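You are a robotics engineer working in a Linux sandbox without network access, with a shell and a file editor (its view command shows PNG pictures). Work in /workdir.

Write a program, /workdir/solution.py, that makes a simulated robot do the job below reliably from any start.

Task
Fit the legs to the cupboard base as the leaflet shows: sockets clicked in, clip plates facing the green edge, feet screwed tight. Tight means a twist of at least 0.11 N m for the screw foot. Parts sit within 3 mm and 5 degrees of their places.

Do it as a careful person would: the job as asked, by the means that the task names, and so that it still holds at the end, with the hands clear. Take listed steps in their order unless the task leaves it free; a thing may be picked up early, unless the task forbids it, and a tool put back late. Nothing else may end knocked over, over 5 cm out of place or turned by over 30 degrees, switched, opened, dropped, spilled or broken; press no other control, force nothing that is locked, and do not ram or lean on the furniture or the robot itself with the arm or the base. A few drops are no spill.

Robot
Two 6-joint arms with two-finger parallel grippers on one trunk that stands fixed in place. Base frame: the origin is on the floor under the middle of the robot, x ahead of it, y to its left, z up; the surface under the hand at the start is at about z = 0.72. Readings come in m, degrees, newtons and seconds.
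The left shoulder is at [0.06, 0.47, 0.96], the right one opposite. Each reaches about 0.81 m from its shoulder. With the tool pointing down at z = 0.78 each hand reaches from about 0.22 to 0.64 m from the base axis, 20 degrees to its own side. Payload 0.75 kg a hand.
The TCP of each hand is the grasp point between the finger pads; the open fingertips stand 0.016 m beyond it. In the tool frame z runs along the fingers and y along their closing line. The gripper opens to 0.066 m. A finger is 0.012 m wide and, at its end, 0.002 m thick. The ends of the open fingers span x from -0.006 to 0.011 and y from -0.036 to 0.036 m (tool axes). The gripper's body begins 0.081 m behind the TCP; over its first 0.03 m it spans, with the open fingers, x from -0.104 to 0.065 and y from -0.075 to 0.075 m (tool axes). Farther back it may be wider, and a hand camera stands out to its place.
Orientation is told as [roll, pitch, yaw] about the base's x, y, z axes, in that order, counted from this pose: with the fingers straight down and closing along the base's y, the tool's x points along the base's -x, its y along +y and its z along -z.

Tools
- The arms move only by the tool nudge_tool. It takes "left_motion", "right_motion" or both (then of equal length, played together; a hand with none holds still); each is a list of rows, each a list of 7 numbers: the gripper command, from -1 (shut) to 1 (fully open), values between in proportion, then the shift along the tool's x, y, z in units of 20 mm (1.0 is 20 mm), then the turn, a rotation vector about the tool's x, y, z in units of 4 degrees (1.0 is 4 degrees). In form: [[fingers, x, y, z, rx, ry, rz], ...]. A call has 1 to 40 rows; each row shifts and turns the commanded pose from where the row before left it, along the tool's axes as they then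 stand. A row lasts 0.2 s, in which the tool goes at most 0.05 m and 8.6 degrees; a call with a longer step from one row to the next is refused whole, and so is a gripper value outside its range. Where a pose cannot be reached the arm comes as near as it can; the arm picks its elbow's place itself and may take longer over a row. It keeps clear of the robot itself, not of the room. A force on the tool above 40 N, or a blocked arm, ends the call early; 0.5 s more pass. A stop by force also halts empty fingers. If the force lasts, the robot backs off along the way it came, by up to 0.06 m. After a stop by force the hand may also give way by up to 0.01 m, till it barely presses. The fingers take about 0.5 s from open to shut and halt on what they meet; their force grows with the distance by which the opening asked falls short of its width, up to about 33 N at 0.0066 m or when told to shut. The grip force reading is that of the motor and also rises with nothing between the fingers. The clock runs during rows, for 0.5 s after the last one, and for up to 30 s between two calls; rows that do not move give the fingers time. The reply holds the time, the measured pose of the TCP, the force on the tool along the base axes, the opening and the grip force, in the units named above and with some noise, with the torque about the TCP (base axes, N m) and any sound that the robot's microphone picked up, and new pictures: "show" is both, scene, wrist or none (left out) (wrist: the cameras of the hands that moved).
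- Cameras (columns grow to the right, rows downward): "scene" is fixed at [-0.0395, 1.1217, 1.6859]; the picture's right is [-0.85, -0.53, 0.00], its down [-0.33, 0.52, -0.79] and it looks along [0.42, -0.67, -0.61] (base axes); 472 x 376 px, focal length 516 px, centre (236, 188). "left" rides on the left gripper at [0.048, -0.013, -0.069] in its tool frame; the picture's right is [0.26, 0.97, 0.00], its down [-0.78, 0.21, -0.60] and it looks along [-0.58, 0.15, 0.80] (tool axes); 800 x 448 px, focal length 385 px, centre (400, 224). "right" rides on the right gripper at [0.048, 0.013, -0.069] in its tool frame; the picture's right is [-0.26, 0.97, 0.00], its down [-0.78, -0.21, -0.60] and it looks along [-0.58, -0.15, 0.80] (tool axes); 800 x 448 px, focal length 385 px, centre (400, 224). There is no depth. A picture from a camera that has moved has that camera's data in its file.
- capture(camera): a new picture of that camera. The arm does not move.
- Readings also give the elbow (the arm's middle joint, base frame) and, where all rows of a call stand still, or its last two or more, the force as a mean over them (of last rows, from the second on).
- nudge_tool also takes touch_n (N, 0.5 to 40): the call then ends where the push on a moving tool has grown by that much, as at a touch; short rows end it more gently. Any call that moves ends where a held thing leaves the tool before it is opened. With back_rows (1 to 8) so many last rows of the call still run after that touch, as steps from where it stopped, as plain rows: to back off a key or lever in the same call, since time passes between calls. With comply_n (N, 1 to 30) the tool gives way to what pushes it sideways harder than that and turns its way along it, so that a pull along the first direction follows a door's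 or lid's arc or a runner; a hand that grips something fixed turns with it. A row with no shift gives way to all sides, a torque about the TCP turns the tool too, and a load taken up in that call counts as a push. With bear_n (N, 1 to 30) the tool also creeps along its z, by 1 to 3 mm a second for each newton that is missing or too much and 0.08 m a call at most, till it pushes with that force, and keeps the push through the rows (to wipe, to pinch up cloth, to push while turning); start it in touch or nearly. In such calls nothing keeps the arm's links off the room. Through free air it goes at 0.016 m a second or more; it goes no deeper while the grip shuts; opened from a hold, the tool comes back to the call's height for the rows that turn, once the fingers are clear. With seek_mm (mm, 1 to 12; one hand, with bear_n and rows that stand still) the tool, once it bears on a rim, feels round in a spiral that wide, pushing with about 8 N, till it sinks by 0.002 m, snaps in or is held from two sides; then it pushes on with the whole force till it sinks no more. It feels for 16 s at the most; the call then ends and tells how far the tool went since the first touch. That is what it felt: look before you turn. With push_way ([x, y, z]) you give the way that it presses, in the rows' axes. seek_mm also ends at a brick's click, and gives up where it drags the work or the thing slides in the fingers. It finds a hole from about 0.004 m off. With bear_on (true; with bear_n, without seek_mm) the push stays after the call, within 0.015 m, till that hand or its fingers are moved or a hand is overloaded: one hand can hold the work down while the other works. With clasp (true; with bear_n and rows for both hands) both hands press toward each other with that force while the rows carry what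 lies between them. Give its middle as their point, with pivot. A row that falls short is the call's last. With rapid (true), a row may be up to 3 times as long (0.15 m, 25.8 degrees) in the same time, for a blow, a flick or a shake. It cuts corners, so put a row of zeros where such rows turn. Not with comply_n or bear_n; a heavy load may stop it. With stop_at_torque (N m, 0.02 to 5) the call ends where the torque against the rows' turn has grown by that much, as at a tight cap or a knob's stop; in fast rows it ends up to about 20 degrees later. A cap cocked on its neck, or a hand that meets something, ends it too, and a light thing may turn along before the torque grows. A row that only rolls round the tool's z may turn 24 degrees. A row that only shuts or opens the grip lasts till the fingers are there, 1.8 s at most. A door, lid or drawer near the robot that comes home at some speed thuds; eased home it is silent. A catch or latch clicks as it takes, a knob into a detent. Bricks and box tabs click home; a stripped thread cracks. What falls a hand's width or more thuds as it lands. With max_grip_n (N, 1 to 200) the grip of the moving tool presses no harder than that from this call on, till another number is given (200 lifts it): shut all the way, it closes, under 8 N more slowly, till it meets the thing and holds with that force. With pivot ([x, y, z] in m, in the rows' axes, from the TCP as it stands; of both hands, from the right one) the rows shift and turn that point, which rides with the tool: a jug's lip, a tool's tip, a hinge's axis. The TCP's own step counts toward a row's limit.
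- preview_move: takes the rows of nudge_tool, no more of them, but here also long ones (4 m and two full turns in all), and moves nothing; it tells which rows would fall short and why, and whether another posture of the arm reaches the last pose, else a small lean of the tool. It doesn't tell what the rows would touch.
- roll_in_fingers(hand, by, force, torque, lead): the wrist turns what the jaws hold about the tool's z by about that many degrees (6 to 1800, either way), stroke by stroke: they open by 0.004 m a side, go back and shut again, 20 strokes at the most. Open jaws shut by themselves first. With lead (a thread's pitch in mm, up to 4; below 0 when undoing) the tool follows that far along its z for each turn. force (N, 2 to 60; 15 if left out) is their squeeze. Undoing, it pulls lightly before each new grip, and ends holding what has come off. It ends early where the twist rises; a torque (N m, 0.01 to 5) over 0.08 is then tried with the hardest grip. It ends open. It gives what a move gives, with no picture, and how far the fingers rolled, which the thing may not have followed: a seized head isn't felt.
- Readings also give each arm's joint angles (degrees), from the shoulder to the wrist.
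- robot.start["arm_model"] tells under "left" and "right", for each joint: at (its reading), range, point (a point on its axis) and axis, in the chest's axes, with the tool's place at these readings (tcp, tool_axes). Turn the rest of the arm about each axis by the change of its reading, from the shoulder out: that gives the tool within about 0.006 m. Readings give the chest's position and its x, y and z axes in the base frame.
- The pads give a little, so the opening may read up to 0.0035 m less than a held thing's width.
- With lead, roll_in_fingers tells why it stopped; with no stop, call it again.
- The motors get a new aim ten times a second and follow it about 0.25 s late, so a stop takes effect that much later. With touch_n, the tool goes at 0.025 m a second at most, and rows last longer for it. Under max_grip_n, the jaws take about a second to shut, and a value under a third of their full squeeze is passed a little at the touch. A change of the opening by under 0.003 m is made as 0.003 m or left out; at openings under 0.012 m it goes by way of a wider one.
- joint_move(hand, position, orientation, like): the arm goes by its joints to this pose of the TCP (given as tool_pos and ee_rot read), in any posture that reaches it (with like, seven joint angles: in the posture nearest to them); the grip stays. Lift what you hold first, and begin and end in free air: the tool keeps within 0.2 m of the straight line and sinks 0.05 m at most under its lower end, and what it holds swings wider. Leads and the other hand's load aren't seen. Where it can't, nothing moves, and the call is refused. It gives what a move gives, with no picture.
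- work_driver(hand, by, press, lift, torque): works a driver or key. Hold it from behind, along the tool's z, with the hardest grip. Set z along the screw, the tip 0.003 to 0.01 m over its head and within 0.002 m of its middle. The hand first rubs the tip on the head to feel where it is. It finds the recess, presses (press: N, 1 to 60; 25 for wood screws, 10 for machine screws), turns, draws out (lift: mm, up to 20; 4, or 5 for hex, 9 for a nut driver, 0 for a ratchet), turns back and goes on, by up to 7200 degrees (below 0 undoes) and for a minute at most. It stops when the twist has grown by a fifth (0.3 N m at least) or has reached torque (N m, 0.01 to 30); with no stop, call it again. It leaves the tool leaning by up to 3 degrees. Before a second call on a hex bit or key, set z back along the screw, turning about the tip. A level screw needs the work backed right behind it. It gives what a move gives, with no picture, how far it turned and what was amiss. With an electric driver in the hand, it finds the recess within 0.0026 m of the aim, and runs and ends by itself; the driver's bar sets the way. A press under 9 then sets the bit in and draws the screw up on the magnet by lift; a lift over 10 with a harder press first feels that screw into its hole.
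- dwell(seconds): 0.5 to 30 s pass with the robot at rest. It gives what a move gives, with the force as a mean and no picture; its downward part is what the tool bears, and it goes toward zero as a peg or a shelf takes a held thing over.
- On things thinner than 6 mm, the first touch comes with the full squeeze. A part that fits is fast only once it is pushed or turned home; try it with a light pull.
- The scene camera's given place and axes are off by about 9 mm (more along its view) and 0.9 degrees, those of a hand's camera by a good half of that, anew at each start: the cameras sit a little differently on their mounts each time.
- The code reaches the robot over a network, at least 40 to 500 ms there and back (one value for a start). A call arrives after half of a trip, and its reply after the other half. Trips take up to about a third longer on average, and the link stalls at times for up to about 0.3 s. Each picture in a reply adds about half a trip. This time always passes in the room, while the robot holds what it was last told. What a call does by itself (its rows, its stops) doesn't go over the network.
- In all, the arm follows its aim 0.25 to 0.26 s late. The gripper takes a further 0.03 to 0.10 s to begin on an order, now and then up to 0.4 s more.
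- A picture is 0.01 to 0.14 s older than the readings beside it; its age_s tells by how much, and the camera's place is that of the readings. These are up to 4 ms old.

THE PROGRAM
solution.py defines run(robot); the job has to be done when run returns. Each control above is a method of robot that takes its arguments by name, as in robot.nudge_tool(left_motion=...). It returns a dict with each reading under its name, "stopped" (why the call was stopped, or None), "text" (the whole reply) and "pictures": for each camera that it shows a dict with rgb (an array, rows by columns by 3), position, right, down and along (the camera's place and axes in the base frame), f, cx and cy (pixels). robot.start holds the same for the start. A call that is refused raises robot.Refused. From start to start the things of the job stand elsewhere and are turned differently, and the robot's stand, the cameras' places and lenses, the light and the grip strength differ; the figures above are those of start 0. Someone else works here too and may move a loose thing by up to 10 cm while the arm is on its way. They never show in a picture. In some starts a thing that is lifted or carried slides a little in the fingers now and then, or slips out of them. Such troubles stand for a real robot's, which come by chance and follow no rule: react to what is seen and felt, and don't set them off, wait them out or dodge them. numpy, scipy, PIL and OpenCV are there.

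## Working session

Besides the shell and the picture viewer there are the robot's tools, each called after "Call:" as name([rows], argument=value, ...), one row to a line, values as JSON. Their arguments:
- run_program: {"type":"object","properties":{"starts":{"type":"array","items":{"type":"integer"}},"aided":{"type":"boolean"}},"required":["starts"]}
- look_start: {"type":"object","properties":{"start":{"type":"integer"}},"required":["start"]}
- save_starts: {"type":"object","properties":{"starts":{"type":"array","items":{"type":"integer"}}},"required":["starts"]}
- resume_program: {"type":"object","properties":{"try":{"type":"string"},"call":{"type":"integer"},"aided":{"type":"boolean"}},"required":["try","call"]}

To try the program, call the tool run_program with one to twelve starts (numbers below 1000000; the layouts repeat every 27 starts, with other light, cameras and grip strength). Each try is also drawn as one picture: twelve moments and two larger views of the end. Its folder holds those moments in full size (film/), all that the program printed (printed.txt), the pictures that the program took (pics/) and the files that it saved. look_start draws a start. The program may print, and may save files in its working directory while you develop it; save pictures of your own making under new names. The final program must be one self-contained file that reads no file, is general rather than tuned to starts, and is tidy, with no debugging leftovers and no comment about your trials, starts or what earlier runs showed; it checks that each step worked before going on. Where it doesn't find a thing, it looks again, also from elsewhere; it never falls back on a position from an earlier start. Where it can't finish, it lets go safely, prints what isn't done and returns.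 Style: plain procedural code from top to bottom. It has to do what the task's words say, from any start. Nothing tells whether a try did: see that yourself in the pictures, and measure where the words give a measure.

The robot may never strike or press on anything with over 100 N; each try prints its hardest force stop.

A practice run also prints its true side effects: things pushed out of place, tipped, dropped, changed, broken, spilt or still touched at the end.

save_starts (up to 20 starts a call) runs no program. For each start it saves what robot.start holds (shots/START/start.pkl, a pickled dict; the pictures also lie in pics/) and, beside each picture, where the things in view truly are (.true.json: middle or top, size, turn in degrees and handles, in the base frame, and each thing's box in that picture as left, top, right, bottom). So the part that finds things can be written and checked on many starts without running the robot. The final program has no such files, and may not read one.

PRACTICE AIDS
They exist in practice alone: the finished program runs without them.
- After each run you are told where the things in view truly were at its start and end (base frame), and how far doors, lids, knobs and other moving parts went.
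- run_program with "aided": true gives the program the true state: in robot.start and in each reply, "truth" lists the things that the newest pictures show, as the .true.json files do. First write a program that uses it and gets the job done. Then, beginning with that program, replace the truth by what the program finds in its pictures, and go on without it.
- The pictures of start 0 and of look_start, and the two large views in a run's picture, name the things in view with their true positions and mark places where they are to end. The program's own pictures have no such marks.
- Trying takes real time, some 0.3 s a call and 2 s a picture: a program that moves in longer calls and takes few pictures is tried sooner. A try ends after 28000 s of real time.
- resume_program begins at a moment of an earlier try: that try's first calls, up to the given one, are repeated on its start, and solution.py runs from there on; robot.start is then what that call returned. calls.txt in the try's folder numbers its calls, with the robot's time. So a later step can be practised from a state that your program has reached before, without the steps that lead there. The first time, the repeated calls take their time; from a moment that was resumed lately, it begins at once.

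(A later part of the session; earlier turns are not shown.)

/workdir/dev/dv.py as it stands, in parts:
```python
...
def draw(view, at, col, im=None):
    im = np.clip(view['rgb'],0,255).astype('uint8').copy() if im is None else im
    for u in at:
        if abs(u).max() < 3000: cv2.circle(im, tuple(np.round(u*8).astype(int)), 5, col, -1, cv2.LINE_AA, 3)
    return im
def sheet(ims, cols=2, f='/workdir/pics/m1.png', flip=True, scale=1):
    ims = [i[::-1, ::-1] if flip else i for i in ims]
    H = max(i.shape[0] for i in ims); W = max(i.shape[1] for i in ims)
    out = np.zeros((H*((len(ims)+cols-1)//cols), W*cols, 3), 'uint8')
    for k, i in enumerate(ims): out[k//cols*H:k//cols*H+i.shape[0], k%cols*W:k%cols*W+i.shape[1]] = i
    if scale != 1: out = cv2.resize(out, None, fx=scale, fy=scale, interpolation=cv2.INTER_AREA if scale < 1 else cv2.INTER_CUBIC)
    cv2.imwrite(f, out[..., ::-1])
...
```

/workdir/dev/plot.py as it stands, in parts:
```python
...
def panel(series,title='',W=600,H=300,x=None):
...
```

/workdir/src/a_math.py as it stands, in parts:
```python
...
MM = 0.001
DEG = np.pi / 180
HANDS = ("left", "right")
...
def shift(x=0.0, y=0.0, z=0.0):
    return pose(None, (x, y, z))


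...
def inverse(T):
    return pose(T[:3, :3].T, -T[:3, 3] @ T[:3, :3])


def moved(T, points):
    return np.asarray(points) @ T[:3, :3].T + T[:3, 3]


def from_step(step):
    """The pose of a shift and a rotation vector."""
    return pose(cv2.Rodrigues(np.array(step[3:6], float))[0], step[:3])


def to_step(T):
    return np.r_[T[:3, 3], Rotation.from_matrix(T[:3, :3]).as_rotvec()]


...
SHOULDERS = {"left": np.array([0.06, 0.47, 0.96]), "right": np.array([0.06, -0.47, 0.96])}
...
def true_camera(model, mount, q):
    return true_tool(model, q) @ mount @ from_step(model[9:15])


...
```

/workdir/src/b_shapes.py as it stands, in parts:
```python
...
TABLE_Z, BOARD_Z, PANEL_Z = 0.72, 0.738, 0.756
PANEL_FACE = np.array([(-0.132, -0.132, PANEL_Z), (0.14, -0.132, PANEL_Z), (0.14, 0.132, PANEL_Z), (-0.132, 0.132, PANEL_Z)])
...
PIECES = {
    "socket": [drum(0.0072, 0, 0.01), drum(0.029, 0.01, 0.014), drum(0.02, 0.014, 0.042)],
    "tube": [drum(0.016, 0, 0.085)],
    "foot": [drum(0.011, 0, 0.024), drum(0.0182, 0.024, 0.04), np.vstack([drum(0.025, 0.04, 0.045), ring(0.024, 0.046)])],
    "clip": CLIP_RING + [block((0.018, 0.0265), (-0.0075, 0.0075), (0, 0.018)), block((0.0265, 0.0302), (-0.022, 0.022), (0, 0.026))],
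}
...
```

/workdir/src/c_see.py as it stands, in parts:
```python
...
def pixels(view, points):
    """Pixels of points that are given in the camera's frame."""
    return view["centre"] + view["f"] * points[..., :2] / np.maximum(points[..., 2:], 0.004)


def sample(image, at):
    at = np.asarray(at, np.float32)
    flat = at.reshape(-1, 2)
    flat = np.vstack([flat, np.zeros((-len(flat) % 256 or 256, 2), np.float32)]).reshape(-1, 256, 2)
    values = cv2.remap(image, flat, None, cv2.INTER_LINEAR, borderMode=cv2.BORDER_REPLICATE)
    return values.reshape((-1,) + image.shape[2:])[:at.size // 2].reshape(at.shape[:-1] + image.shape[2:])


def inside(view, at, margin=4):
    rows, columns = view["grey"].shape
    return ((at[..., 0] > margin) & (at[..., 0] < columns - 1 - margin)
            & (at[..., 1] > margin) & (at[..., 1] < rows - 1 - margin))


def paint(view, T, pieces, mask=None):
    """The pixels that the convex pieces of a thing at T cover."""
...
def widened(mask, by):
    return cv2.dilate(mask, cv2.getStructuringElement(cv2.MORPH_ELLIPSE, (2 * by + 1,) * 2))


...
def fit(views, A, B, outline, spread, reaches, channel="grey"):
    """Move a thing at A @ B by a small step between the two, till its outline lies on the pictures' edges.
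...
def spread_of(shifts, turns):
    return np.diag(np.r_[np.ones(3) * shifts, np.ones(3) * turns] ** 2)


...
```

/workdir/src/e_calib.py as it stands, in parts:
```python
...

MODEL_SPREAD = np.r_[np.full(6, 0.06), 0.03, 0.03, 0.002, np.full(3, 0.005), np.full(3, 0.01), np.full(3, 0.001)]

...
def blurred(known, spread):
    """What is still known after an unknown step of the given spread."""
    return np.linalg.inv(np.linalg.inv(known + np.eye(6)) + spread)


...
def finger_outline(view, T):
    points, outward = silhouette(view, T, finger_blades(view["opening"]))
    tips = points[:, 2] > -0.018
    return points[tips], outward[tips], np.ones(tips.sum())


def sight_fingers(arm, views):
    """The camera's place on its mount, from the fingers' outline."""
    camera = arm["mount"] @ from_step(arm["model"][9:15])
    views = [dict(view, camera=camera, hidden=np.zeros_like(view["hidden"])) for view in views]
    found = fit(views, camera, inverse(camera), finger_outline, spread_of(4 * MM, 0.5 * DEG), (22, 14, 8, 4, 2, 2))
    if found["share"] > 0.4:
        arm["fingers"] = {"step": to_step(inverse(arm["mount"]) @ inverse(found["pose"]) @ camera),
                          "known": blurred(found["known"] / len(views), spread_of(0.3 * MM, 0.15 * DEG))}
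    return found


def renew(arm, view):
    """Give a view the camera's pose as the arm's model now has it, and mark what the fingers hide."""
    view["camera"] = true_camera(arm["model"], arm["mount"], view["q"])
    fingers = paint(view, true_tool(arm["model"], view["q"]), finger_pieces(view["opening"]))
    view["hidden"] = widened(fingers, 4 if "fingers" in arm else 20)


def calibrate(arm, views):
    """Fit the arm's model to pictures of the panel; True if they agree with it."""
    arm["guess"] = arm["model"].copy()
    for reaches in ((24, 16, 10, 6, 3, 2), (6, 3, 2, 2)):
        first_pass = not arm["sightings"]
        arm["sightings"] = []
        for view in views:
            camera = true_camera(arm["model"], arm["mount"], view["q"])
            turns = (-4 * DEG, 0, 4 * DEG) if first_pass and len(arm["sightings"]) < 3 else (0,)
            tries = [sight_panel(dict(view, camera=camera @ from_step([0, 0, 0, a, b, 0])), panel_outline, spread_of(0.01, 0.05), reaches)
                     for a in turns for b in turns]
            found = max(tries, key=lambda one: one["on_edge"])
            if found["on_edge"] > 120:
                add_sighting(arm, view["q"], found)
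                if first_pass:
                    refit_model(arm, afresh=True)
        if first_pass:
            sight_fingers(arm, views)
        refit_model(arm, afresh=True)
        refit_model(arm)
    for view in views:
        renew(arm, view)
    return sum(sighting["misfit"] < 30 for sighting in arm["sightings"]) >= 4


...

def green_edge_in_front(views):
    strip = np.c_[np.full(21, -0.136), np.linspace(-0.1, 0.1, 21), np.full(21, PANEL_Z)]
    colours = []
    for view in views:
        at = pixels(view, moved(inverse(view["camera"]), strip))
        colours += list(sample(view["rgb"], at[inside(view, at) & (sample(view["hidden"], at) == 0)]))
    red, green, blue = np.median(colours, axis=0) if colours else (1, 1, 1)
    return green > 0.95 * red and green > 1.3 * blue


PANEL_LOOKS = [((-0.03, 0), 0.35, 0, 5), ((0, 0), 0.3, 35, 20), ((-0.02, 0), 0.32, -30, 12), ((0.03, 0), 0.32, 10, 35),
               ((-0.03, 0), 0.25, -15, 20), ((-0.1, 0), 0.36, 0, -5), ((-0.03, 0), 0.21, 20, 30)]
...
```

```bash
cd /workdir; for s in 0 1 3 4 5 8 12 18 22 23 24 26; do echo "s$s $(head -2 runs/012_start$s/say.txt | sed -E 's/ +/ /g; s/([0-9]\.[0-9])[0-9]/\1/g')"; done; cd dev; cat >> dv.py <<'E'
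def load_survey(s, run='012'):
    S=pickle.load(open(f'/workdir/runs/{run}_start{s}/survey.pkl','rb'))
    for v in S['views']:
        v['rgb']=v['raw'].astype(np.float32); v['grey']=v['rgb'].mean(2); v['blue']=np.ascontiguousarray(v['rgb'][...,2])
    K={'leg tube':'tube','leg socket':'socket','screw foot':'foot','plinth clip':'clip'}
    S['things']=[(K[t['name']],np.array(t['centre'])-[.54,S['yb'],0],t['yaw'],t['tilt']) for t in S['truth'] if t['name'] in K]
    return S
E
cat > t22.py <<'E'
from dv import *
S=load_survey(26); ims=[]
for v in S['views'][8:15]+S['views'][23:28]:
    im=v['raw'].copy(); c,_=cv2.findContours(v['hidden'],cv2.RETR_LIST,cv2.CHAIN_APPROX_NONE); cv2.drawContours(im,c,-1,(255,0,0),1)
    p=moved(inverse(v['camera']),np.vstack([PANEL_FACE]+[[t[1]] for t in S['things']])); im=draw(v,pixels(v,p[p[:,2]>0]),(0,255,0),im); ims.append(im)
sheet(ims,cols=3,scale=.66)
E
python t22.py
```

```text
s0 right 8 cpu 1.0 [1.1 0.6 1.2 0.7 0.9 4.7 1.6 0.4] [-0.6 0.0 0.2 1.9 -0.8 -1.0] [-2.5 -1.2 2.4] [-2.4 -3.3 6.0] [ 0.7 0.0 -0.4 -0. -0. 0.0] True
left 8 cpu 0.9 [0.3 0.8 1.5 0.8 0.8 0.6 1.2 1.1] [ 0.4 -0.1 0.3 -1.5 -0.2 -2.7] [0.8 1.3 1.4] [-4.4 2.4 -0.6] [ 0.5 -0.4 -0.0 -0.0 0.0 0.0] True
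s1 right 8 cpu 0.9 [1.5 0.2 1.4 0.4 1.2 5.2 3.3 4.6] [-0.2 -0.0 0.2 1. -0.7 -0.2] [ 0.1 -1.3 2.3 ] [-3.4 -2.9 11.1] [ 0.0 0.6 0.1 -0.0 0.0 0.0] True
left 8 cpu 1.0 [0.3 3.1 0.6 0.8 0.7 2.0 0.3 1.5 ] [ 0.3 -0.0 0.2 -1.1 1.3 1.5] [5.0 1.5 1.4] [-0.5 -2.6 1.9] [-0.6 -0.1 -0.4 0. 0.0 0.0] True
s3 right 8 cpu 1.0 [9.6 1.6 2.1 1.1 0.7 1.3 2.1 0.2] [ 0.4 0.3 0.0 -1.4 2. 1.9] [5.6 1.6 1.1] [ 1.5 -4.6 -10.3] [-0.1 0.0 -0.1 -0.0 0.0 0.0] True
left 8 cpu 1.0 [ 56.2 9.1 3.3 160.2 9.1 13.9 8.0 27.7] [-0.3 -1.1 1.2 1.0 -2.5 -2.1] [-11.0 -6.6 2.6] [ 1.1 -0.7 -1.6 ] [ 0.2 -0.0 0.9 0.0 0.0 0.0] True
s4 right 8 cpu 1.0 [3.5 2.5 6.4 2.1 0.3 1.5 2.3 1.1] [ 0.3 0.2 0.4 -0.8 -2.8 -0.3] [-7.2 0.8 2.5] [-1.7 -1.5 -6.3] [-0.4 -0.5 -0.1 -0. 0.0 -0. ] True
left 8 cpu 1.1 [0.2 1.8 0.8 0.3 4.2 2.8 0.4 0.8] [-0.4 0.4 -0.4 1.4 -0.4 0.5 ] [-2.4 -0.7 1.5] [-2.0 1.7 5.1] [ 0.1 -0.3 0.3 -0.0 0.0 0.0] True
s5 right 8 cpu 1.0 [3.0 1.1 1.6 1.1 3.2 1.5 2.8 6.6] [ 0.9 0.3 -0.1 -3.2 0.5 -0.3] [0.9 2.9 1.5] [-0.8 -1.7 5.3] [-0.2 -0.0 -0.4 -0.0 0.0 0.0] True
left 8 cpu 1.1 [1.8 1.1 5.6 1.5 4.8 0.8 7.0 0.9] [ 1.8 0.1 -0.0 -5.6 -0.5 -1.7] [-2.7 4.3 1.6] [4.8 2.8 5.2] [ 0.5 -0.3 0.3 -0.0 -0. -0. ] True
s8 right 8 cpu 0.9 [1.4 1.3 4.6 3.7 2.6 0.9 5.0 1.5] [-0.1 -0.1 -0.0 0.8 -0.0 -3.1] [ 1.0 -0.8 1.6] [-0.0 -1.6 13.5] [ 0.0 -0.4 0.1 0. 0.0 0.0] True
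left 8 cpu 1.0 [8.8 1.5 4.8 1.1 1.1 1.7 1.5 0.5] [ 1.1 0.1 -0.1 -3.3 -0.9 0.5] [-3.5 3.0 3.0] [ 6.5 -0.3 -0.5] [-0.0 0.1 -0.0 -0.0 0.0 0.0] True
s12 right 8 cpu 1.1 [0.7 1.0 1.9 2.5 6.1 1.2 2.1 0.6] [-0.7 0.3 -0.0 2.1 -2.0 0.5] [-8.0 -1.8 2.1] [-4.7 -0.8 5.8] [-0.0 -0.2 -0.1 -0.0 0.0 -0.0] True
left 8 cpu 1.1 [13.1 9.4 10.4 82.9 13.1 10.5 7.9 4.0] [ 0.0 -1.3 1.7 0.0 -2.0 -2.1] [-7.1 -5.9 4.3] [ 2.8 -1.4 2.5] [0.2 0.4 1.5 0.0 0. 0.0] True
s18 right 8 cpu 1.0 [ 3.1 3. 3.9 8.3 3.9 5.5 24.8 11.6] [-0.7 -0.1 -0.4 2.8 1.6 -4.3] [ 5.3 -3.1 1.2] [-1.4 -5.6 3.6] [ 0.0 0.4 0.6 -0.0 0.0 0.0] True
left 8 cpu 1.0 [0.8 0.1 0.1 0.6 0.7 1.0 1.9 0.4] [-0.8 0.2 -0.3 2.5 -1.5 1.1 ] [-6.7 -1.6 0.4] [ 3.0 -0.2 4.1] [-0.1 0.1 -0.0 -0. 0.0 0.0] True
s22 right 0 cpu 4.8 [3.4 0.4 1.8 2.0 1.0 1.9 3.2 1.2] [-0.0 -0.2 0.4 0.4 -0.4 -2.0] [ 1.0 -0.5 2.4] [ 0.4 -1.3 -1.5] [ 0.4 0.1 -0.5 -0. 0.0 0.0] True
left 8 cpu 1.0 [0.2 2.4 2.3 3.4 1.4 2.3 1.5 1.1] [-0.7 0.5 -0.0 3.5 -1.6 0.5] [-8.1 -4.4 0.9] [ 1.2 -0.7 -0.7] [ 0.2 0.1 -0.1 -0.0 -0.0 -0.0] True
s23 right 8 cpu 1.0 [2.9 2.5 4.0 1.2 0.6 3.3 1.7 1.1] [ 0.0 -0.0 0.1 0.5 -3.5 1.8] [-11.2 -0.8 0.7] [3.3 4.3 3.3] [ 0.1 -0.4 0.2 0.0 -0.0 0.0] True
left 8 cpu 1.1 [2.2 0.9 1.2 1.5 0.4 1.4 4.1 1.4] [ 0.1 -0.1 0.2 -0.2 -0.6 -2.7 ] [-1.0 -0.5 1.5] [-0.1 -1.0 3.3] [ 0.0 -0.5 -0.2 -0. 0.0 0.0] True
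s24 right 8 cpu 0.9 [2.2 0.6 0.9 2.9 3.9 2.9 6.1 1.4] [ 0.1 0.0 -0.4 -0.5 0.5 -2.6] [0.5 0.4 0.7] [-1.2 -1.5 -6.7] [ 0.0 0.0 0.4 -0. 0.0 0.0] True
left 8 cpu 1.0 [1.4 0.7 8.0 1.0 8.3 1.7 2.9 0.9] [-0.0 0.2 -0.1 -0.2 -0.4 0.6] [-1.1 1.0 2.2] [ 0.6 -2.8 -17.8] [-0.0 -0.2 0.1 -0.0 0.0 -0.0] True
s26 right 8 cpu 0.9 [0.4 0.7 0.7 1.3 2.3 0.8 0.8 0.5] [-0.7 0. 0.1 2. 0.4 -0.9] [ 2.2 -0.7 1.8] [-6.6 -6.1 -1.2 ] [-0.0 -0.4 -0.4 0. 0. 0. ] True
left 8 cpu 1.0 [4.1 1.2 4.2 1.8 0.6 3.6 3.6 1.4] [ 0.7 -0.1 0.0 -2.7 -0.9 0.6] [-2.5 1.6 2.1] [0.0 0.7 6.8] [ 0.3 0.3 -0.2 0.0 0.0 0.0] True
```

View /workdir/pics/m1.png

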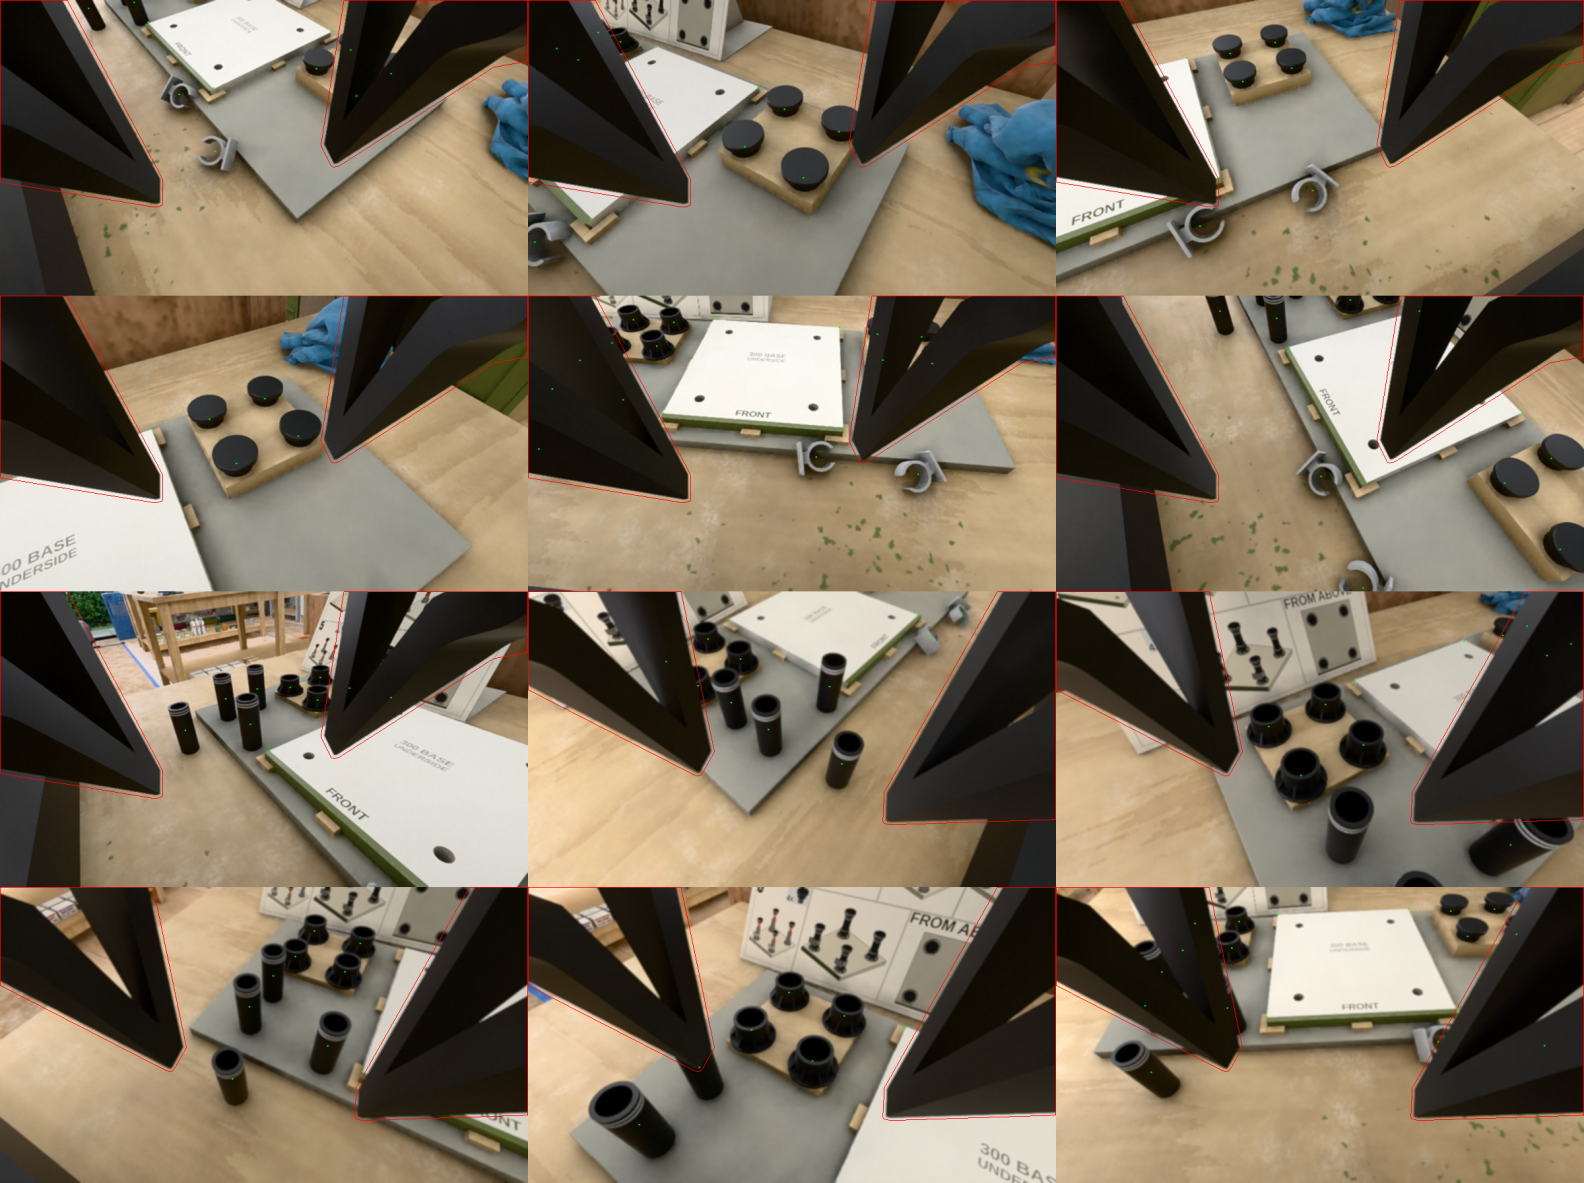

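```bash
cd /workdir && python - <<'E'
s=open('src/e_calib.py').read()
a=s.index('def sight_fingers'); b=s.index('def renew')
s=s[:a]+'''def sight_fingers(arm, views):
    """The camera's place on its mount, from the fingers' outline: they alone stay dark in all pictures."""
    brightest = np.max([view["grey"] for view in views], axis=0)
    tries = []
    for x, y, z in product((-4, 4), (-4, 4), (-16, -8, 0, 8, 16)):
        camera = arm["mount"] @ shift(x * MM, y * MM, z * MM)
        view = dict(views[0], grey=brightest, camera=camera, hidden=np.zeros(brightest.shape, np.uint8))
        found = fit([view], camera, inverse(camera), finger_outline, spread_of(6 * MM, 0.5 * DEG), (20, 10, 5, 2))
        tries.append((found["on_edge"], inverse(found["pose"]) @ camera))
    camera = max(tries, key=lambda one: one[0])[1]
    found = fit([dict(view, camera=camera)], camera, inverse(camera), finger_outline, spread_of(6 * MM, 0.5 * DEG), (3, 2, 2))
    if found["share"] > 0.4:
        arm["fingers"] = {"step": to_step(inverse(arm["mount"]) @ inverse(found["pose"]) @ camera),
                          "known": blurred(found["known"], spread_of(0.3 * MM, 0.15 * DEG))}
        arm["model"][9:12] = arm["fingers"]["step"][:3]
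    return found


'''+s[b:]
s=s.replace('''    arm["guess"] = arm["model"].copy()
''','''    arm["guess"] = arm["model"].copy()
    sight_fingers(arm, views)
''')
s=s.replace('''        if first_pass:
            sight_fingers(arm, views)
''','')
s=s.replace('''            camera = true_camera(arm["model"], arm["mount"], view["q"])
            turns''','''            renew(arm, view)
            turns''').replace('dict(view, camera=camera @ from_step([0, 0, 0, a, b, 0])), panel_outline, spread_of(0.01, 0.05), reaches)','dict(view, camera=view["camera"] @ from_step([0, 0, 0, a, b, 0])), panel_outline,\n                                 spread_of(0.01, 0.05), reaches)')
s=s.replace('np.full(3, 0.005), np.full(3, 0.01)','0.004, 0.004, 0.009, np.full(3, 0.007)')
a=s.index('def green_edge_in_front'); b=s.index('PANEL_LOOKS =')
s=s[:a]+'''def colour_along(views, x):
    """The middle colour of a line across the panel."""
    line = np.c_[np.full(21, x), np.linspace(-0.1, 0.1, 21), np.full(21, PANEL_Z)]
    colours = [(1.0, 1.0, 1.0)]
    for view in views:
        at = pixels(view, moved(inverse(view["camera"]), line))
        colours += list(sample(view["rgb"], at[inside(view, at) & (sample(view["hidden"], at) == 0)]))
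    return np.median(colours, axis=0)


def green_edge_in_front(views):
    red, green, blue = colour_along(views, -0.137) / colour_along(views, -0.05)
    return green > red and green > 1.15 * blue


'''+s[b:]
open('src/e_calib.py','w').write(s)
E
cd dev; cat > t23.py <<'E'
from dv import *
out={}
for s in (0,1,3,4,5,8,12,18,22,23,24,26):
    S=load_survey(s); out[s]={}
    for h in ('right','left'):
        arm=S[h]; views=[v for v in S['views'] if v['hand']==h]
        if len(views)<10: continue
        arm['model']=arm['guess'].copy(); arm['sightings']=[]; arm.pop('fingers'); t0=time.time()
        f=sight_fingers(dict(arm,model=arm['model'].copy()),views[:8])
        ok=calibrate(arm,views[:8]); mis=np.array([x['misfit'] for x in arm['sightings']])
        print(s,h[0],ok,'%.1fs'%(time.time()-t0),'share %.2f %d'%(f['share'],f['on_edge']),mis.round(),(arm['fingers']['step']*[1e3,1e3,1e3,57.3,57.3,57.3]).round(1),(arm['model'][9:15]*[1e3,1e3,1e3,57.3,57.3,57.3]).round(1),((arm['model'][6:9]-SHOULDERS[h]+[.54,S['yb'],0])*1e3).round(1),(colour_along(views,-.137)/colour_along(views,-.05)).round(2))
E
python t23.py | sed -E 's/ +/ /g'
```

```text
0 r True 0.9s share 1.00 326 [1. 1. 1. 1. 2. 5. 2. 1.] [-2.1 -3.6 6.3 0.8 -0. -0.5] [-2.3 -3.4 6.2 0.7 0. -0.4] [-2.5 -1.4 2.9] [0.55 0.59 0.4 ]
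0 l True 0.8s share 0.88 278 [ 7. 6. 20. 8. 2. 15. 20. 8.] [-0.4 0.7 6.4 0.8 -1.6 0.7] [-1.1 0.5 5.6 0.7 -1.1 0.7] [-3.8 -0.4 6.9] [0.57 0.61 0.44]
1 r True 0.8s share 0.98 357 [2. 0. 2. 0. 1. 6. 3. 5.] [-2.7 -3.2 11.4 0. 0.2 0.1] [-3.1 -3. 11.2 -0. 0.5 0.2] [ 0.2 -1.6 2.4] [0.46 0.52 0.38]
1 l True 0.9s share 0.89 313 [ 6. 13. 17. 18. 12. 19. 13. 18.] [ 4.9 -4.2 9.8 -0.3 -2. 0.5] [ 3.7 -4.4 8.8 -0.4 -1. 0.6] [-0.8 -0.2 6.9] [0.44 0.49 0.33]
3 r True 0.8s share 0.96 233 [10. 1. 2. 1. 1. 1. 2. 0.] [ 2.2 -4.8 -10.3 0.1 -0.1 -0.2] [ 1.6 -4.6 -10.3 -0.1 0. -0.1] [5.5 1.6 1.2] [0.5 0.52 0.37]
3 l False 0.8s share 0.75 276 [ 56. 59. 69. 245. 95. 46. 102. 122.] [-4.8 -6.1 11.3 0. 0.9 -0.5] [-4. -5.3 10.1 0.1 1.2 -0.2] [-10.1 4.4 8.8] [0.44 0.49 0.29]
4 r True 0.8s share 0.89 267 [ 5. 15. 15. 9. 12. 16. 14. 9.] [-7.4 -2.9 1.9 0.1 1.5 -1.2] [-5.8 -3.2 1. -0.2 0.3 -1.2] [-14.6 1.7 8.5] [0.52 0.56 0.4 ]
4 l True 0.8s share 0.88 330 [ 19. 13. 3. 143. 16. 29. 11. 9.] [ 2.5 -0.2 13.2 0.3 -1.6 1.1] [ 2.2 -0.1 12.7 0.3 -0.7 1.2] [-4.9 -4.9 3.2] [0.47 0.51 0.3 ]
5 r True 0.8s share 0.99 317 [3. 1. 2. 1. 3. 2. 3. 7.] [-0. -2. 5.5 -0.3 -0.4 -0.4] [-0.6 -1.8 5.3 -0.3 -0.1 -0.3] [1.1 2.6 1.7] [0.5 0.52 0.35]
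5 l True 0.8s share 0.99 310 [2. 1. 6. 2. 6. 1. 8. 1.] [ 4.2 2.5 5.2 0.5 -0.2 0.4] [ 4.7 2.8 5.3 0.5 -0.3 0.3] [-2.6 4.5 1.9] [0.42 0.46 0.24]
8 r True 0.8s share 0.98 373 [1. 2. 5. 4. 3. 1. 6. 2.] [ 0.6 -2.1 13.7 -0. -0.8 0.1] [ 0. -1.7 13.6 0.1 -0.5 0.1] [ 1.1 -1. 1.6] [0.56 0.6 0.46]
8 l True 0.8s share 1.00 283 [14. 2. 6. 2. 1. 3. 2. 1.] [ 6. -0.7 -0.5 0. 0.3 -0. ] [ 6.5 -0.3 -0.5 -0. 0.1 -0.1] [-3.6 3.2 3. ] [0.48 0.53 0.36]
12 r True 0.8s share 0.99 319 [1. 1. 2. 3. 6. 2. 3. 1.] [-4.6 -1. 5.8 0.1 -0.3 -0.2] [-4.7 -0.9 5.8 -0. -0.3 -0.2] [-8.1 -1.8 2.3] [0.5 0.54 0.4 ]
12 l True 0.8s share 0.88 268 [ 13. 10. 10. 112. 17. 11. 9. 5.] [ 3.6 -1.5 3.2 0.5 -0.7 1.3] [ 2.9 -1.4 2.7 0.3 0.4 1.4] [-7.9 -5.9 4.7] [0.43 0.48 0.28]
18 r True 0.8s share 0.99 312 [ 3. 3. 5. 9. 4. 6. 25. 13.] [ 0.1 -6. 3.9 -0. -0.3 0.5] [-1.2 -5.6 3.6 0.1 0.4 0.6] [ 5.5 -3.4 1.3] [0.54 0.58 0.46]
18 l True 0.8s share 0.89 329 [ 7. 11. 19. 9. 17. 16. 40. 9.] [ 8.1 -2.1 13.3 0.1 -1.5 0.9] [ 7.1 -2.3 12.3 0. -0.7 1. ] [-14.5 -2. 7.1] [0.43 0.48 0.27]
22 l True 0.8s share 0.89 297 [ 4. 9. 21. 16. 17. 13. 8. 7.] [ 6.5 -2.3 7.5 0.6 -1.7 0.8] [ 5.3 -2.5 6.6 0.5 -0.6 0.9] [-15.1 -5.1 6.9] [0.43 0.48 0.31]
23 r True 0.8s share 0.89 312 [ 8. 12. 19. 7. 8. 21. 18. 12.] [-0.7 2.2 10.8 0.2 0.7 -0.3] [-0.3 2.3 10.1 0.3 0.2 -0.4] [-17.1 0.7 6.2] [0.61 0.65 0.49]
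23 l True 0.8s share 0.98 296 [3. 1. 1. 1. 0. 2. 5. 1.] [-0.9 -1.4 3.6 0.1 -0.1 -0.2] [-0.4 -1.1 3.4 0.1 -0.5 -0.3] [-1. -0.3 1.8] [0.57 0.6 0.41]
24 r True 0.9s share 1.00 253 [2. 1. 1. 3. 4. 3. 6. 1.] [-0.7 -1.9 -6.7 -0.1 -0.2 0.4] [-1.2 -1.5 -6.8 0. 0.1 0.4] [0.7 0.5 0.6] [0.47 0.51 0.35]
24 l True 0.8s share 1.00 235 [1. 1. 8. 1. 8. 2. 3. 1.] [ 0.1 -2.9 -17.9 0.1 -0. 0.2] [ 0.5 -2.8 -18. -0.1 -0.2 0.1] [-1. 1.2 2.1] [0.43 0.48 0.29]
26 r True 0.9s share 1.00 291 [0. 1. 1. 1. 3. 1. 1. 1.] [-6.1 -6.3 -1.1 0.1 -0.6 -0.5] [-6.5 -6.2 -1.2 -0. -0.5 -0.4] [ 2.3 -0.9 2. ] [0.52 0.58 0.42]
26 l True 0.9s share 0.87 341 [18. 5. 28. 13. 13. 33. 27. 16.] [ 4.5 -1.5 15.6 0.5 -1. 0.5] [ 4.1 -1.5 14.7 0.5 -0.5 0.6] [-8.8 0.4 7.8] [0.46 0.51 0.33]
```

```bash
cd /workdir && sed -i 's/tries.append((found\["on_edge"\], /tries.append((found["share"], /' src/e_calib.py && cd dev && python t23.py | sed -E 's/ +/ /g' | grep -E "share 0\.[0-8]|False"; cat > t24.py <<'E'
from dv import *
ims=[]
for s,h in ((3,'left'),(12,'left'),(0,'left'),(18,'right')):
    S=load_survey(s); arm=S[h]; views=[v for v in S['views'] if v['hand']==h]
    arm['model']=arm['guess'].copy(); f=sight_fingers(arm,views[:8]); cam=arm['mount']@from_step(arm['fingers']['step'])
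    v=dict(views[0],camera=cam); p,o,_=finger_outline(v,np.eye(4)); im=np.max([v['raw'] for v in views[:8]],axis=0); im=(255*(im/255.)**.6).astype('uint8')
    ims.append(draw(v,pixels(v,moved(inverse(cam),p))[::2],(255,0,0),im)); print(v['opening'],v['f'],f['share'])
sheet(ims)
E
python t24.py
```

```text
0.0659 384.7 0.9836065573770492
0.066 384.7 0.9808429118773946
0.0659 384.7 0.9963369963369964
0.0659 384.7 0.9873417721518988
```

View /workdir/pics/m1.png

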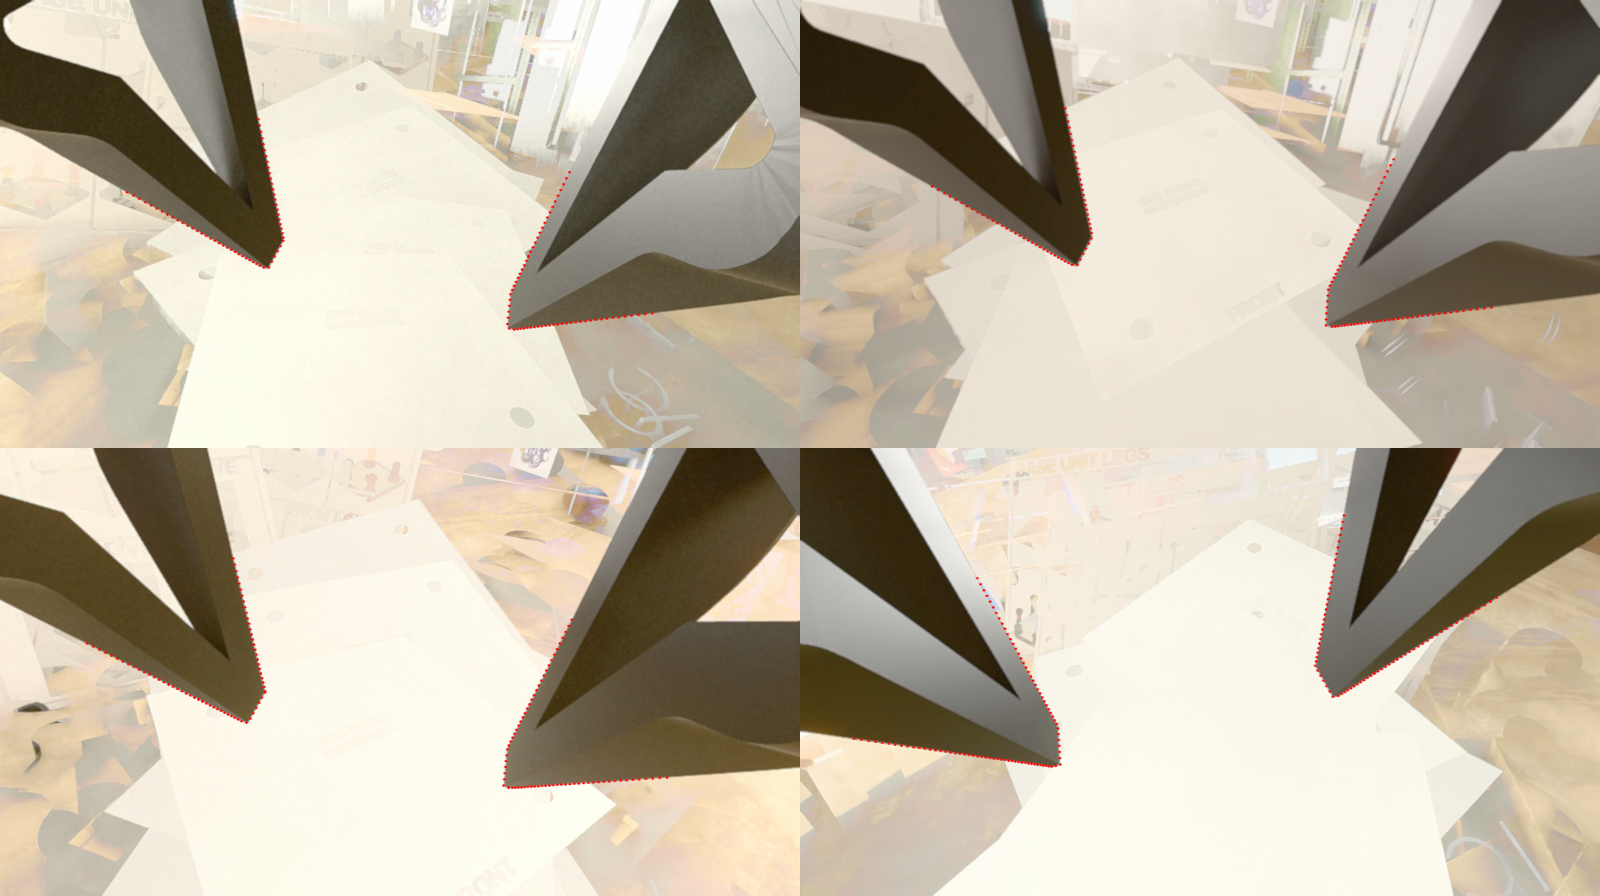

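```bash
cd /workdir/dev && python t23.py | sed -E 's/ +/ /g' | cut -d' ' -f1,2,6-16 | paste - - ; sed -i 's/brightest = np.max(\[view\["grey"\] for view in views\], axis=0)/usual = np.percentile([view["grey"] for view in views], 65, axis=0).astype(np.float32)/; s/grey=brightest/grey=usual/; s/brightest.shape/usual.shape/' ../src/e_calib.py; echo;  python t23.py | sed -E 's/ +/ /g' | cut -d' ' -f1,2,6-16 | paste - -
```

```text
0 r 1.00 326 [1. 1. 1. 1. 2. 5. 2. 1.] [-2.1	0 l 1.00 272 [0. 1. 2. 1. 1. 1. 1. 1.] [-4.6
1 r 0.98 357 [2. 0. 2. 0. 1. 6. 3. 5.] [-2.7	1 l 1.00 294 [0. 3. 1. 1. 1. 2. 0. 1.] [-1.
3 r 0.96 233 [10. 1. 2. 1. 1. 1. 2. 0.] [	3 l 0.98 240 [ 2. 4. 4. 5. 4. 129. 1. 7.]
4 r 1.00 255 [4. 2. 7. 4. 0. 2. 2. 1.] [-1.6	4 l 1.00 311 [0. 2. 1. 0. 4. 3. 1. 1.] [-2.4
5 r 0.99 317 [3. 1. 2. 1. 3. 2. 3. 7.] [-0.	5 l 0.99 310 [2. 1. 6. 2. 6. 1. 8. 1.] [
8 r 0.98 373 [1. 2. 5. 4. 3. 1. 6. 2.] [	8 l 1.00 283 [14. 2. 6. 2. 1. 3. 2. 1.] [
12 r 0.99 319 [1. 1. 2. 3. 6. 2. 3. 1.] [-4.6	12 l 0.98 256 [ 6. 1. 1. 1. 4. 20. 1. 1.]
18 r 0.99 312 [ 3. 3. 5. 9. 4. 6. 25. 13.]	18 l 0.98 305 [1. 0. 0. 1. 1. 1. 2. 0.] [
22 l 1.00 276 [0. 2. 3. 4. 2. 3. 2. 1.] [	23 r 1.00 294 [3. 3. 4. 1. 1. 4. 2. 1.] [
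23 l 0.98 296 [3. 1. 1. 1. 0. 2. 5. 1.] [-0.9	24 r 1.00 253 [2. 1. 1. 3. 4. 3. 6. 1.] [-0.7
24 l 1.00 235 [1. 1. 8. 1. 8. 2. 3. 1.] [	26 r 1.00 291 [0. 1. 1. 1. 3. 1. 1. 1.] [-6.1
26 l 0.98 326 [7. 2. 5. 2. 1. 4. 4. 2.] [-0.6	

0 r 1.00 325 [1. 1. 1. 1. 1. 5. 2. 1.] [-2.2	0 l 1.00 273 [0. 1. 2. 1. 1. 1. 1. 1.] [-4.6
1 r 0.98 355 [2. 0. 2. 1. 1. 6. 3. 5.] [-3.3	1 l 1.00 295 [0. 3. 1. 1. 1. 2. 0. 1.] [-0.6
3 r 0.98 236 [10. 1. 2. 1. 1. 1. 2. 0.] [	3 l 0.99 242 [ 56. 2. 6. 6. 3. 115. 3. 10.]
4 r 1.00 255 [4. 2. 8. 4. 1. 2. 2. 1.] [-2.1	4 l 1.00 310 [0. 2. 1. 0. 4. 3. 1. 1.] [-2.
5 r 1.00 320 [3. 1. 2. 1. 4. 2. 3. 7.] [-1.	5 l 1.00 313 [2. 1. 6. 2. 5. 1. 7. 1.] [
8 r 0.99 376 [1. 2. 5. 3. 3. 1. 6. 2.] [	8 l 1.00 283 [14. 2. 6. 2. 1. 3. 2. 1.] [
12 r 1.00 320 [1. 1. 2. 3. 6. 2. 2. 1.] [-4.8	12 l 1.00 260 [ 6. 1. 1. 1. 4. 20. 0. 1.]
18 r 0.99 311 [ 3. 3. 4. 9. 4. 6. 26. 13.]	18 l 0.99 308 [1. 0. 0. 1. 1. 1. 2. 0.] [
22 l 0.99 278 [0. 3. 3. 4. 2. 3. 1. 1.] [	23 r 0.99 292 [3. 3. 4. 1. 1. 4. 2. 1.] [
23 l 0.99 299 [3. 1. 1. 1. 0. 1. 5. 1.] [-0.4	24 r 0.98 251 [2. 1. 1. 3. 4. 3. 6. 1.] [-0.5
24 l 0.99 232 [1. 1. 8. 1. 8. 2. 3. 1.] [	26 r 1.00 292 [0. 1. 1. 1. 2. 1. 1. 1.] [-6.6
26 l 0.98 321 [6. 2. 5. 2. 1. 4. 3. 2.] [-0.3	
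```

```bash
cd /workdir/dev && cat >> dv.py <<'E'
def recal(s):
    import os
    f=f'/workdir/dev/cache/{s}.pkl'; S=load_survey(s)
    if os.path.exists(f): S.update(pickle.load(open(f,'rb')))
    else:
        for h in HANDS:
            arm=S[h]; views=[v for v in S['views'] if v['hand']==h]
            if len(views)<10: continue
            arm['model']=arm['guess'].copy(); arm['sightings']=[]; arm.pop('fingers'); calibrate(arm,views[:8])
        os.makedirs('/workdir/dev/cache',exist_ok=True); pickle.dump({h:S[h] for h in HANDS},open(f,'wb'))
    for v in S['views']: renew(S[v['hand']],v)
    return S
HALF={'socket':.021,'tube':.0425,'foot':.023}
ALL=(0,1,3,4,5,8,12,18,22,23,24,26)
E
cat > t25.py <<'E'
from dv import *
for s in ALL:
    S=recal(s); R={k:[] for k in HALF}; med=[]; white=[]; board=[]
    for v in S['views']:
        V=v['rgb'].max(2); m=np.median(V[v['hidden']==0]); med.append(m)
        for k,c,y,t in S['things']:
            if k=='clip' or t: continue
            mk=cv2.erode(paint(v,shift(*c)@shift(z=-HALF[k]),PIECES[k][-1:]),np.ones((7,7)))&~v['hidden']
            if (mk>0).sum()>200: R[k].append(np.percentile(V[mk>0],[50,90]))
        for L,p in ((white,[-.05,0,PANEL_Z]),(board,[-.05,-.34,BOARD_Z]),(board,[-.02,.155,BOARD_Z])):
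            at=pixels(v,moved(inverse(v['camera']),[p]))
            if inside(v,at)[0] and sample(v['hidden'],at)[0]==0: L.append(sample(V,at)[0])
    print(s,'med',np.percentile(med,[0,50,100]).round(),'white',np.percentile(white,[10,50,90]).round(),'board',np.percentile(board,[20,50,90]).round(),*[(k[0],np.percentile(R[k],50,axis=0).round(),np.percentile(R[k],95,axis=0).round()) for k in R])
E
python t25.py | sed -E 's/ +/ /g; s/array//g; s/\.//g'
cat > t26.py <<'E'
from dv import *
ims=[]
for s in (0,1,3,4,5,8,12,18,23,24,26):
    S=recal(s)
    for k,c,y,t in S['things']:
        if k!='clip': continue
        cand=[]
        for v in S['views']:
            h=moved(inverse(v['camera']),c); at=pixels(v,h)
            if h[2]>0 and inside(v,at,50) and sample(widened(v['hidden'],30),at[None])[0]==0: cand.append((h[2],at,v))
        cand.sort(key=lambda x:x[0]); print(s,len(cand),t,end='; ')
        for d,at,v in cand[:2]:
            ims.append(cv2.resize(cv2.getRectSubPix(v['raw'],(100,100),tuple(map(float,at))),None,fx=1.8,fy=1.8,interpolation=cv2.INTER_CUBIC))
sheet(ims,cols=9)
E
python t26.py
```

```text
0 med [171 188 217] white [227 238 254] board [160 176 207] ('s', ([28, 45]), ([34, 63])) ('t', ([29, 67]), ([40, 94])) ('f', ([60, 65]), ([82, 86]))
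1 med [128 149 170] white [213 229 244] board [128 136 195] ('s', ([ 9, 26]), ([15, 51])) ('t', ([11, 50]), ([17, 78])) ('f', ([42, 45]), ([64, 67]))
3 med [141 170 230] white [225 247 254] board [145 154 176] ('s', ([19, 50]), ([25, 73])) ('t', ([23, 65]), ([42, 82])) ('f', ([44, 48]), ([75, 84]))
4 med [139 163 206] white [212 228 254] board [139 144 174] ('s', ([20, 47]), ([29, 89])) ('t', ([23, 66]), ([ 36, 117])) ('f', ([39, 44]), ([74, 80]))
5 med [138 170 204] white [227 248 254] board [142 152 176] ('s', ([22, 51]), ([27, 76])) ('t', ([26, 61]), ([40, 87])) ('f', ([42, 46]), ([68, 71]))
8 med [152 184 228] white [232 249 254] board [163 173 192] ('s', ([20, 52]), ([27, 78])) ('t', ([25, 69]), ([40, 87])) ('f', ([54, 60]), ([82, 83]))
12 med [124 142 184] white [208 222 228] board [126 136 196] ('s', ([12, 41]), ([18, 85])) ('t', ([16, 53]), ([32, 78])) ('f', ([32, 38]), ([54, 58]))
18 med [135 158 196] white [221 233 249] board [139 147 210] ('s', ([17, 42]), ([24, 68])) ('t', ([22, 57]), ([37, 77])) ('f', ([39, 44]), ([68, 71]))
22 med [139 164 180] white [228 243 254] board [152 158 170] ('s', ([12, 43]), ([20, 62])) ('t', ([23, 59]), ([34, 87])) ('f', ([44, 49]), ([77, 81]))
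23 med [156 196 232] white [225 247 254] board [176 190 219] ('s', ([25, 51]), ([32, 81])) ('t', ([28, 76]), ([54, 87])) ('f', ([60, 65]), ([86, 89]))
24 med [130 155 196] white [210 228 248] board [133 138 160] ('s', ([16, 34]), ([21, 45])) ('t', ([20, 48]), ([36, 89])) ('f', ([50, 53]), ([65, 68]))
26 med [138 164 182] white [213 230 250] board [139 154 174] ('s', ([15, 41]), ([22, 54])) ('t', ([19, 64]), ([32, 91])) ('f', ([37, 42]), ([64, 69]))
0 6 0; 0 5 0; 1 10 0; 1 9 0; 3 4 0; 3 11 0; 4 5 0; 4 4 0; 5 7 0; 5 3 0; 8 6 0; 8 6 0; 12 9 0; 12 3 0; 18 7 0; 18 6 30; 23 9 0; 23 15 0; 24 4 42; 24 6 0; 26 10 35; 26 4 29; 
```

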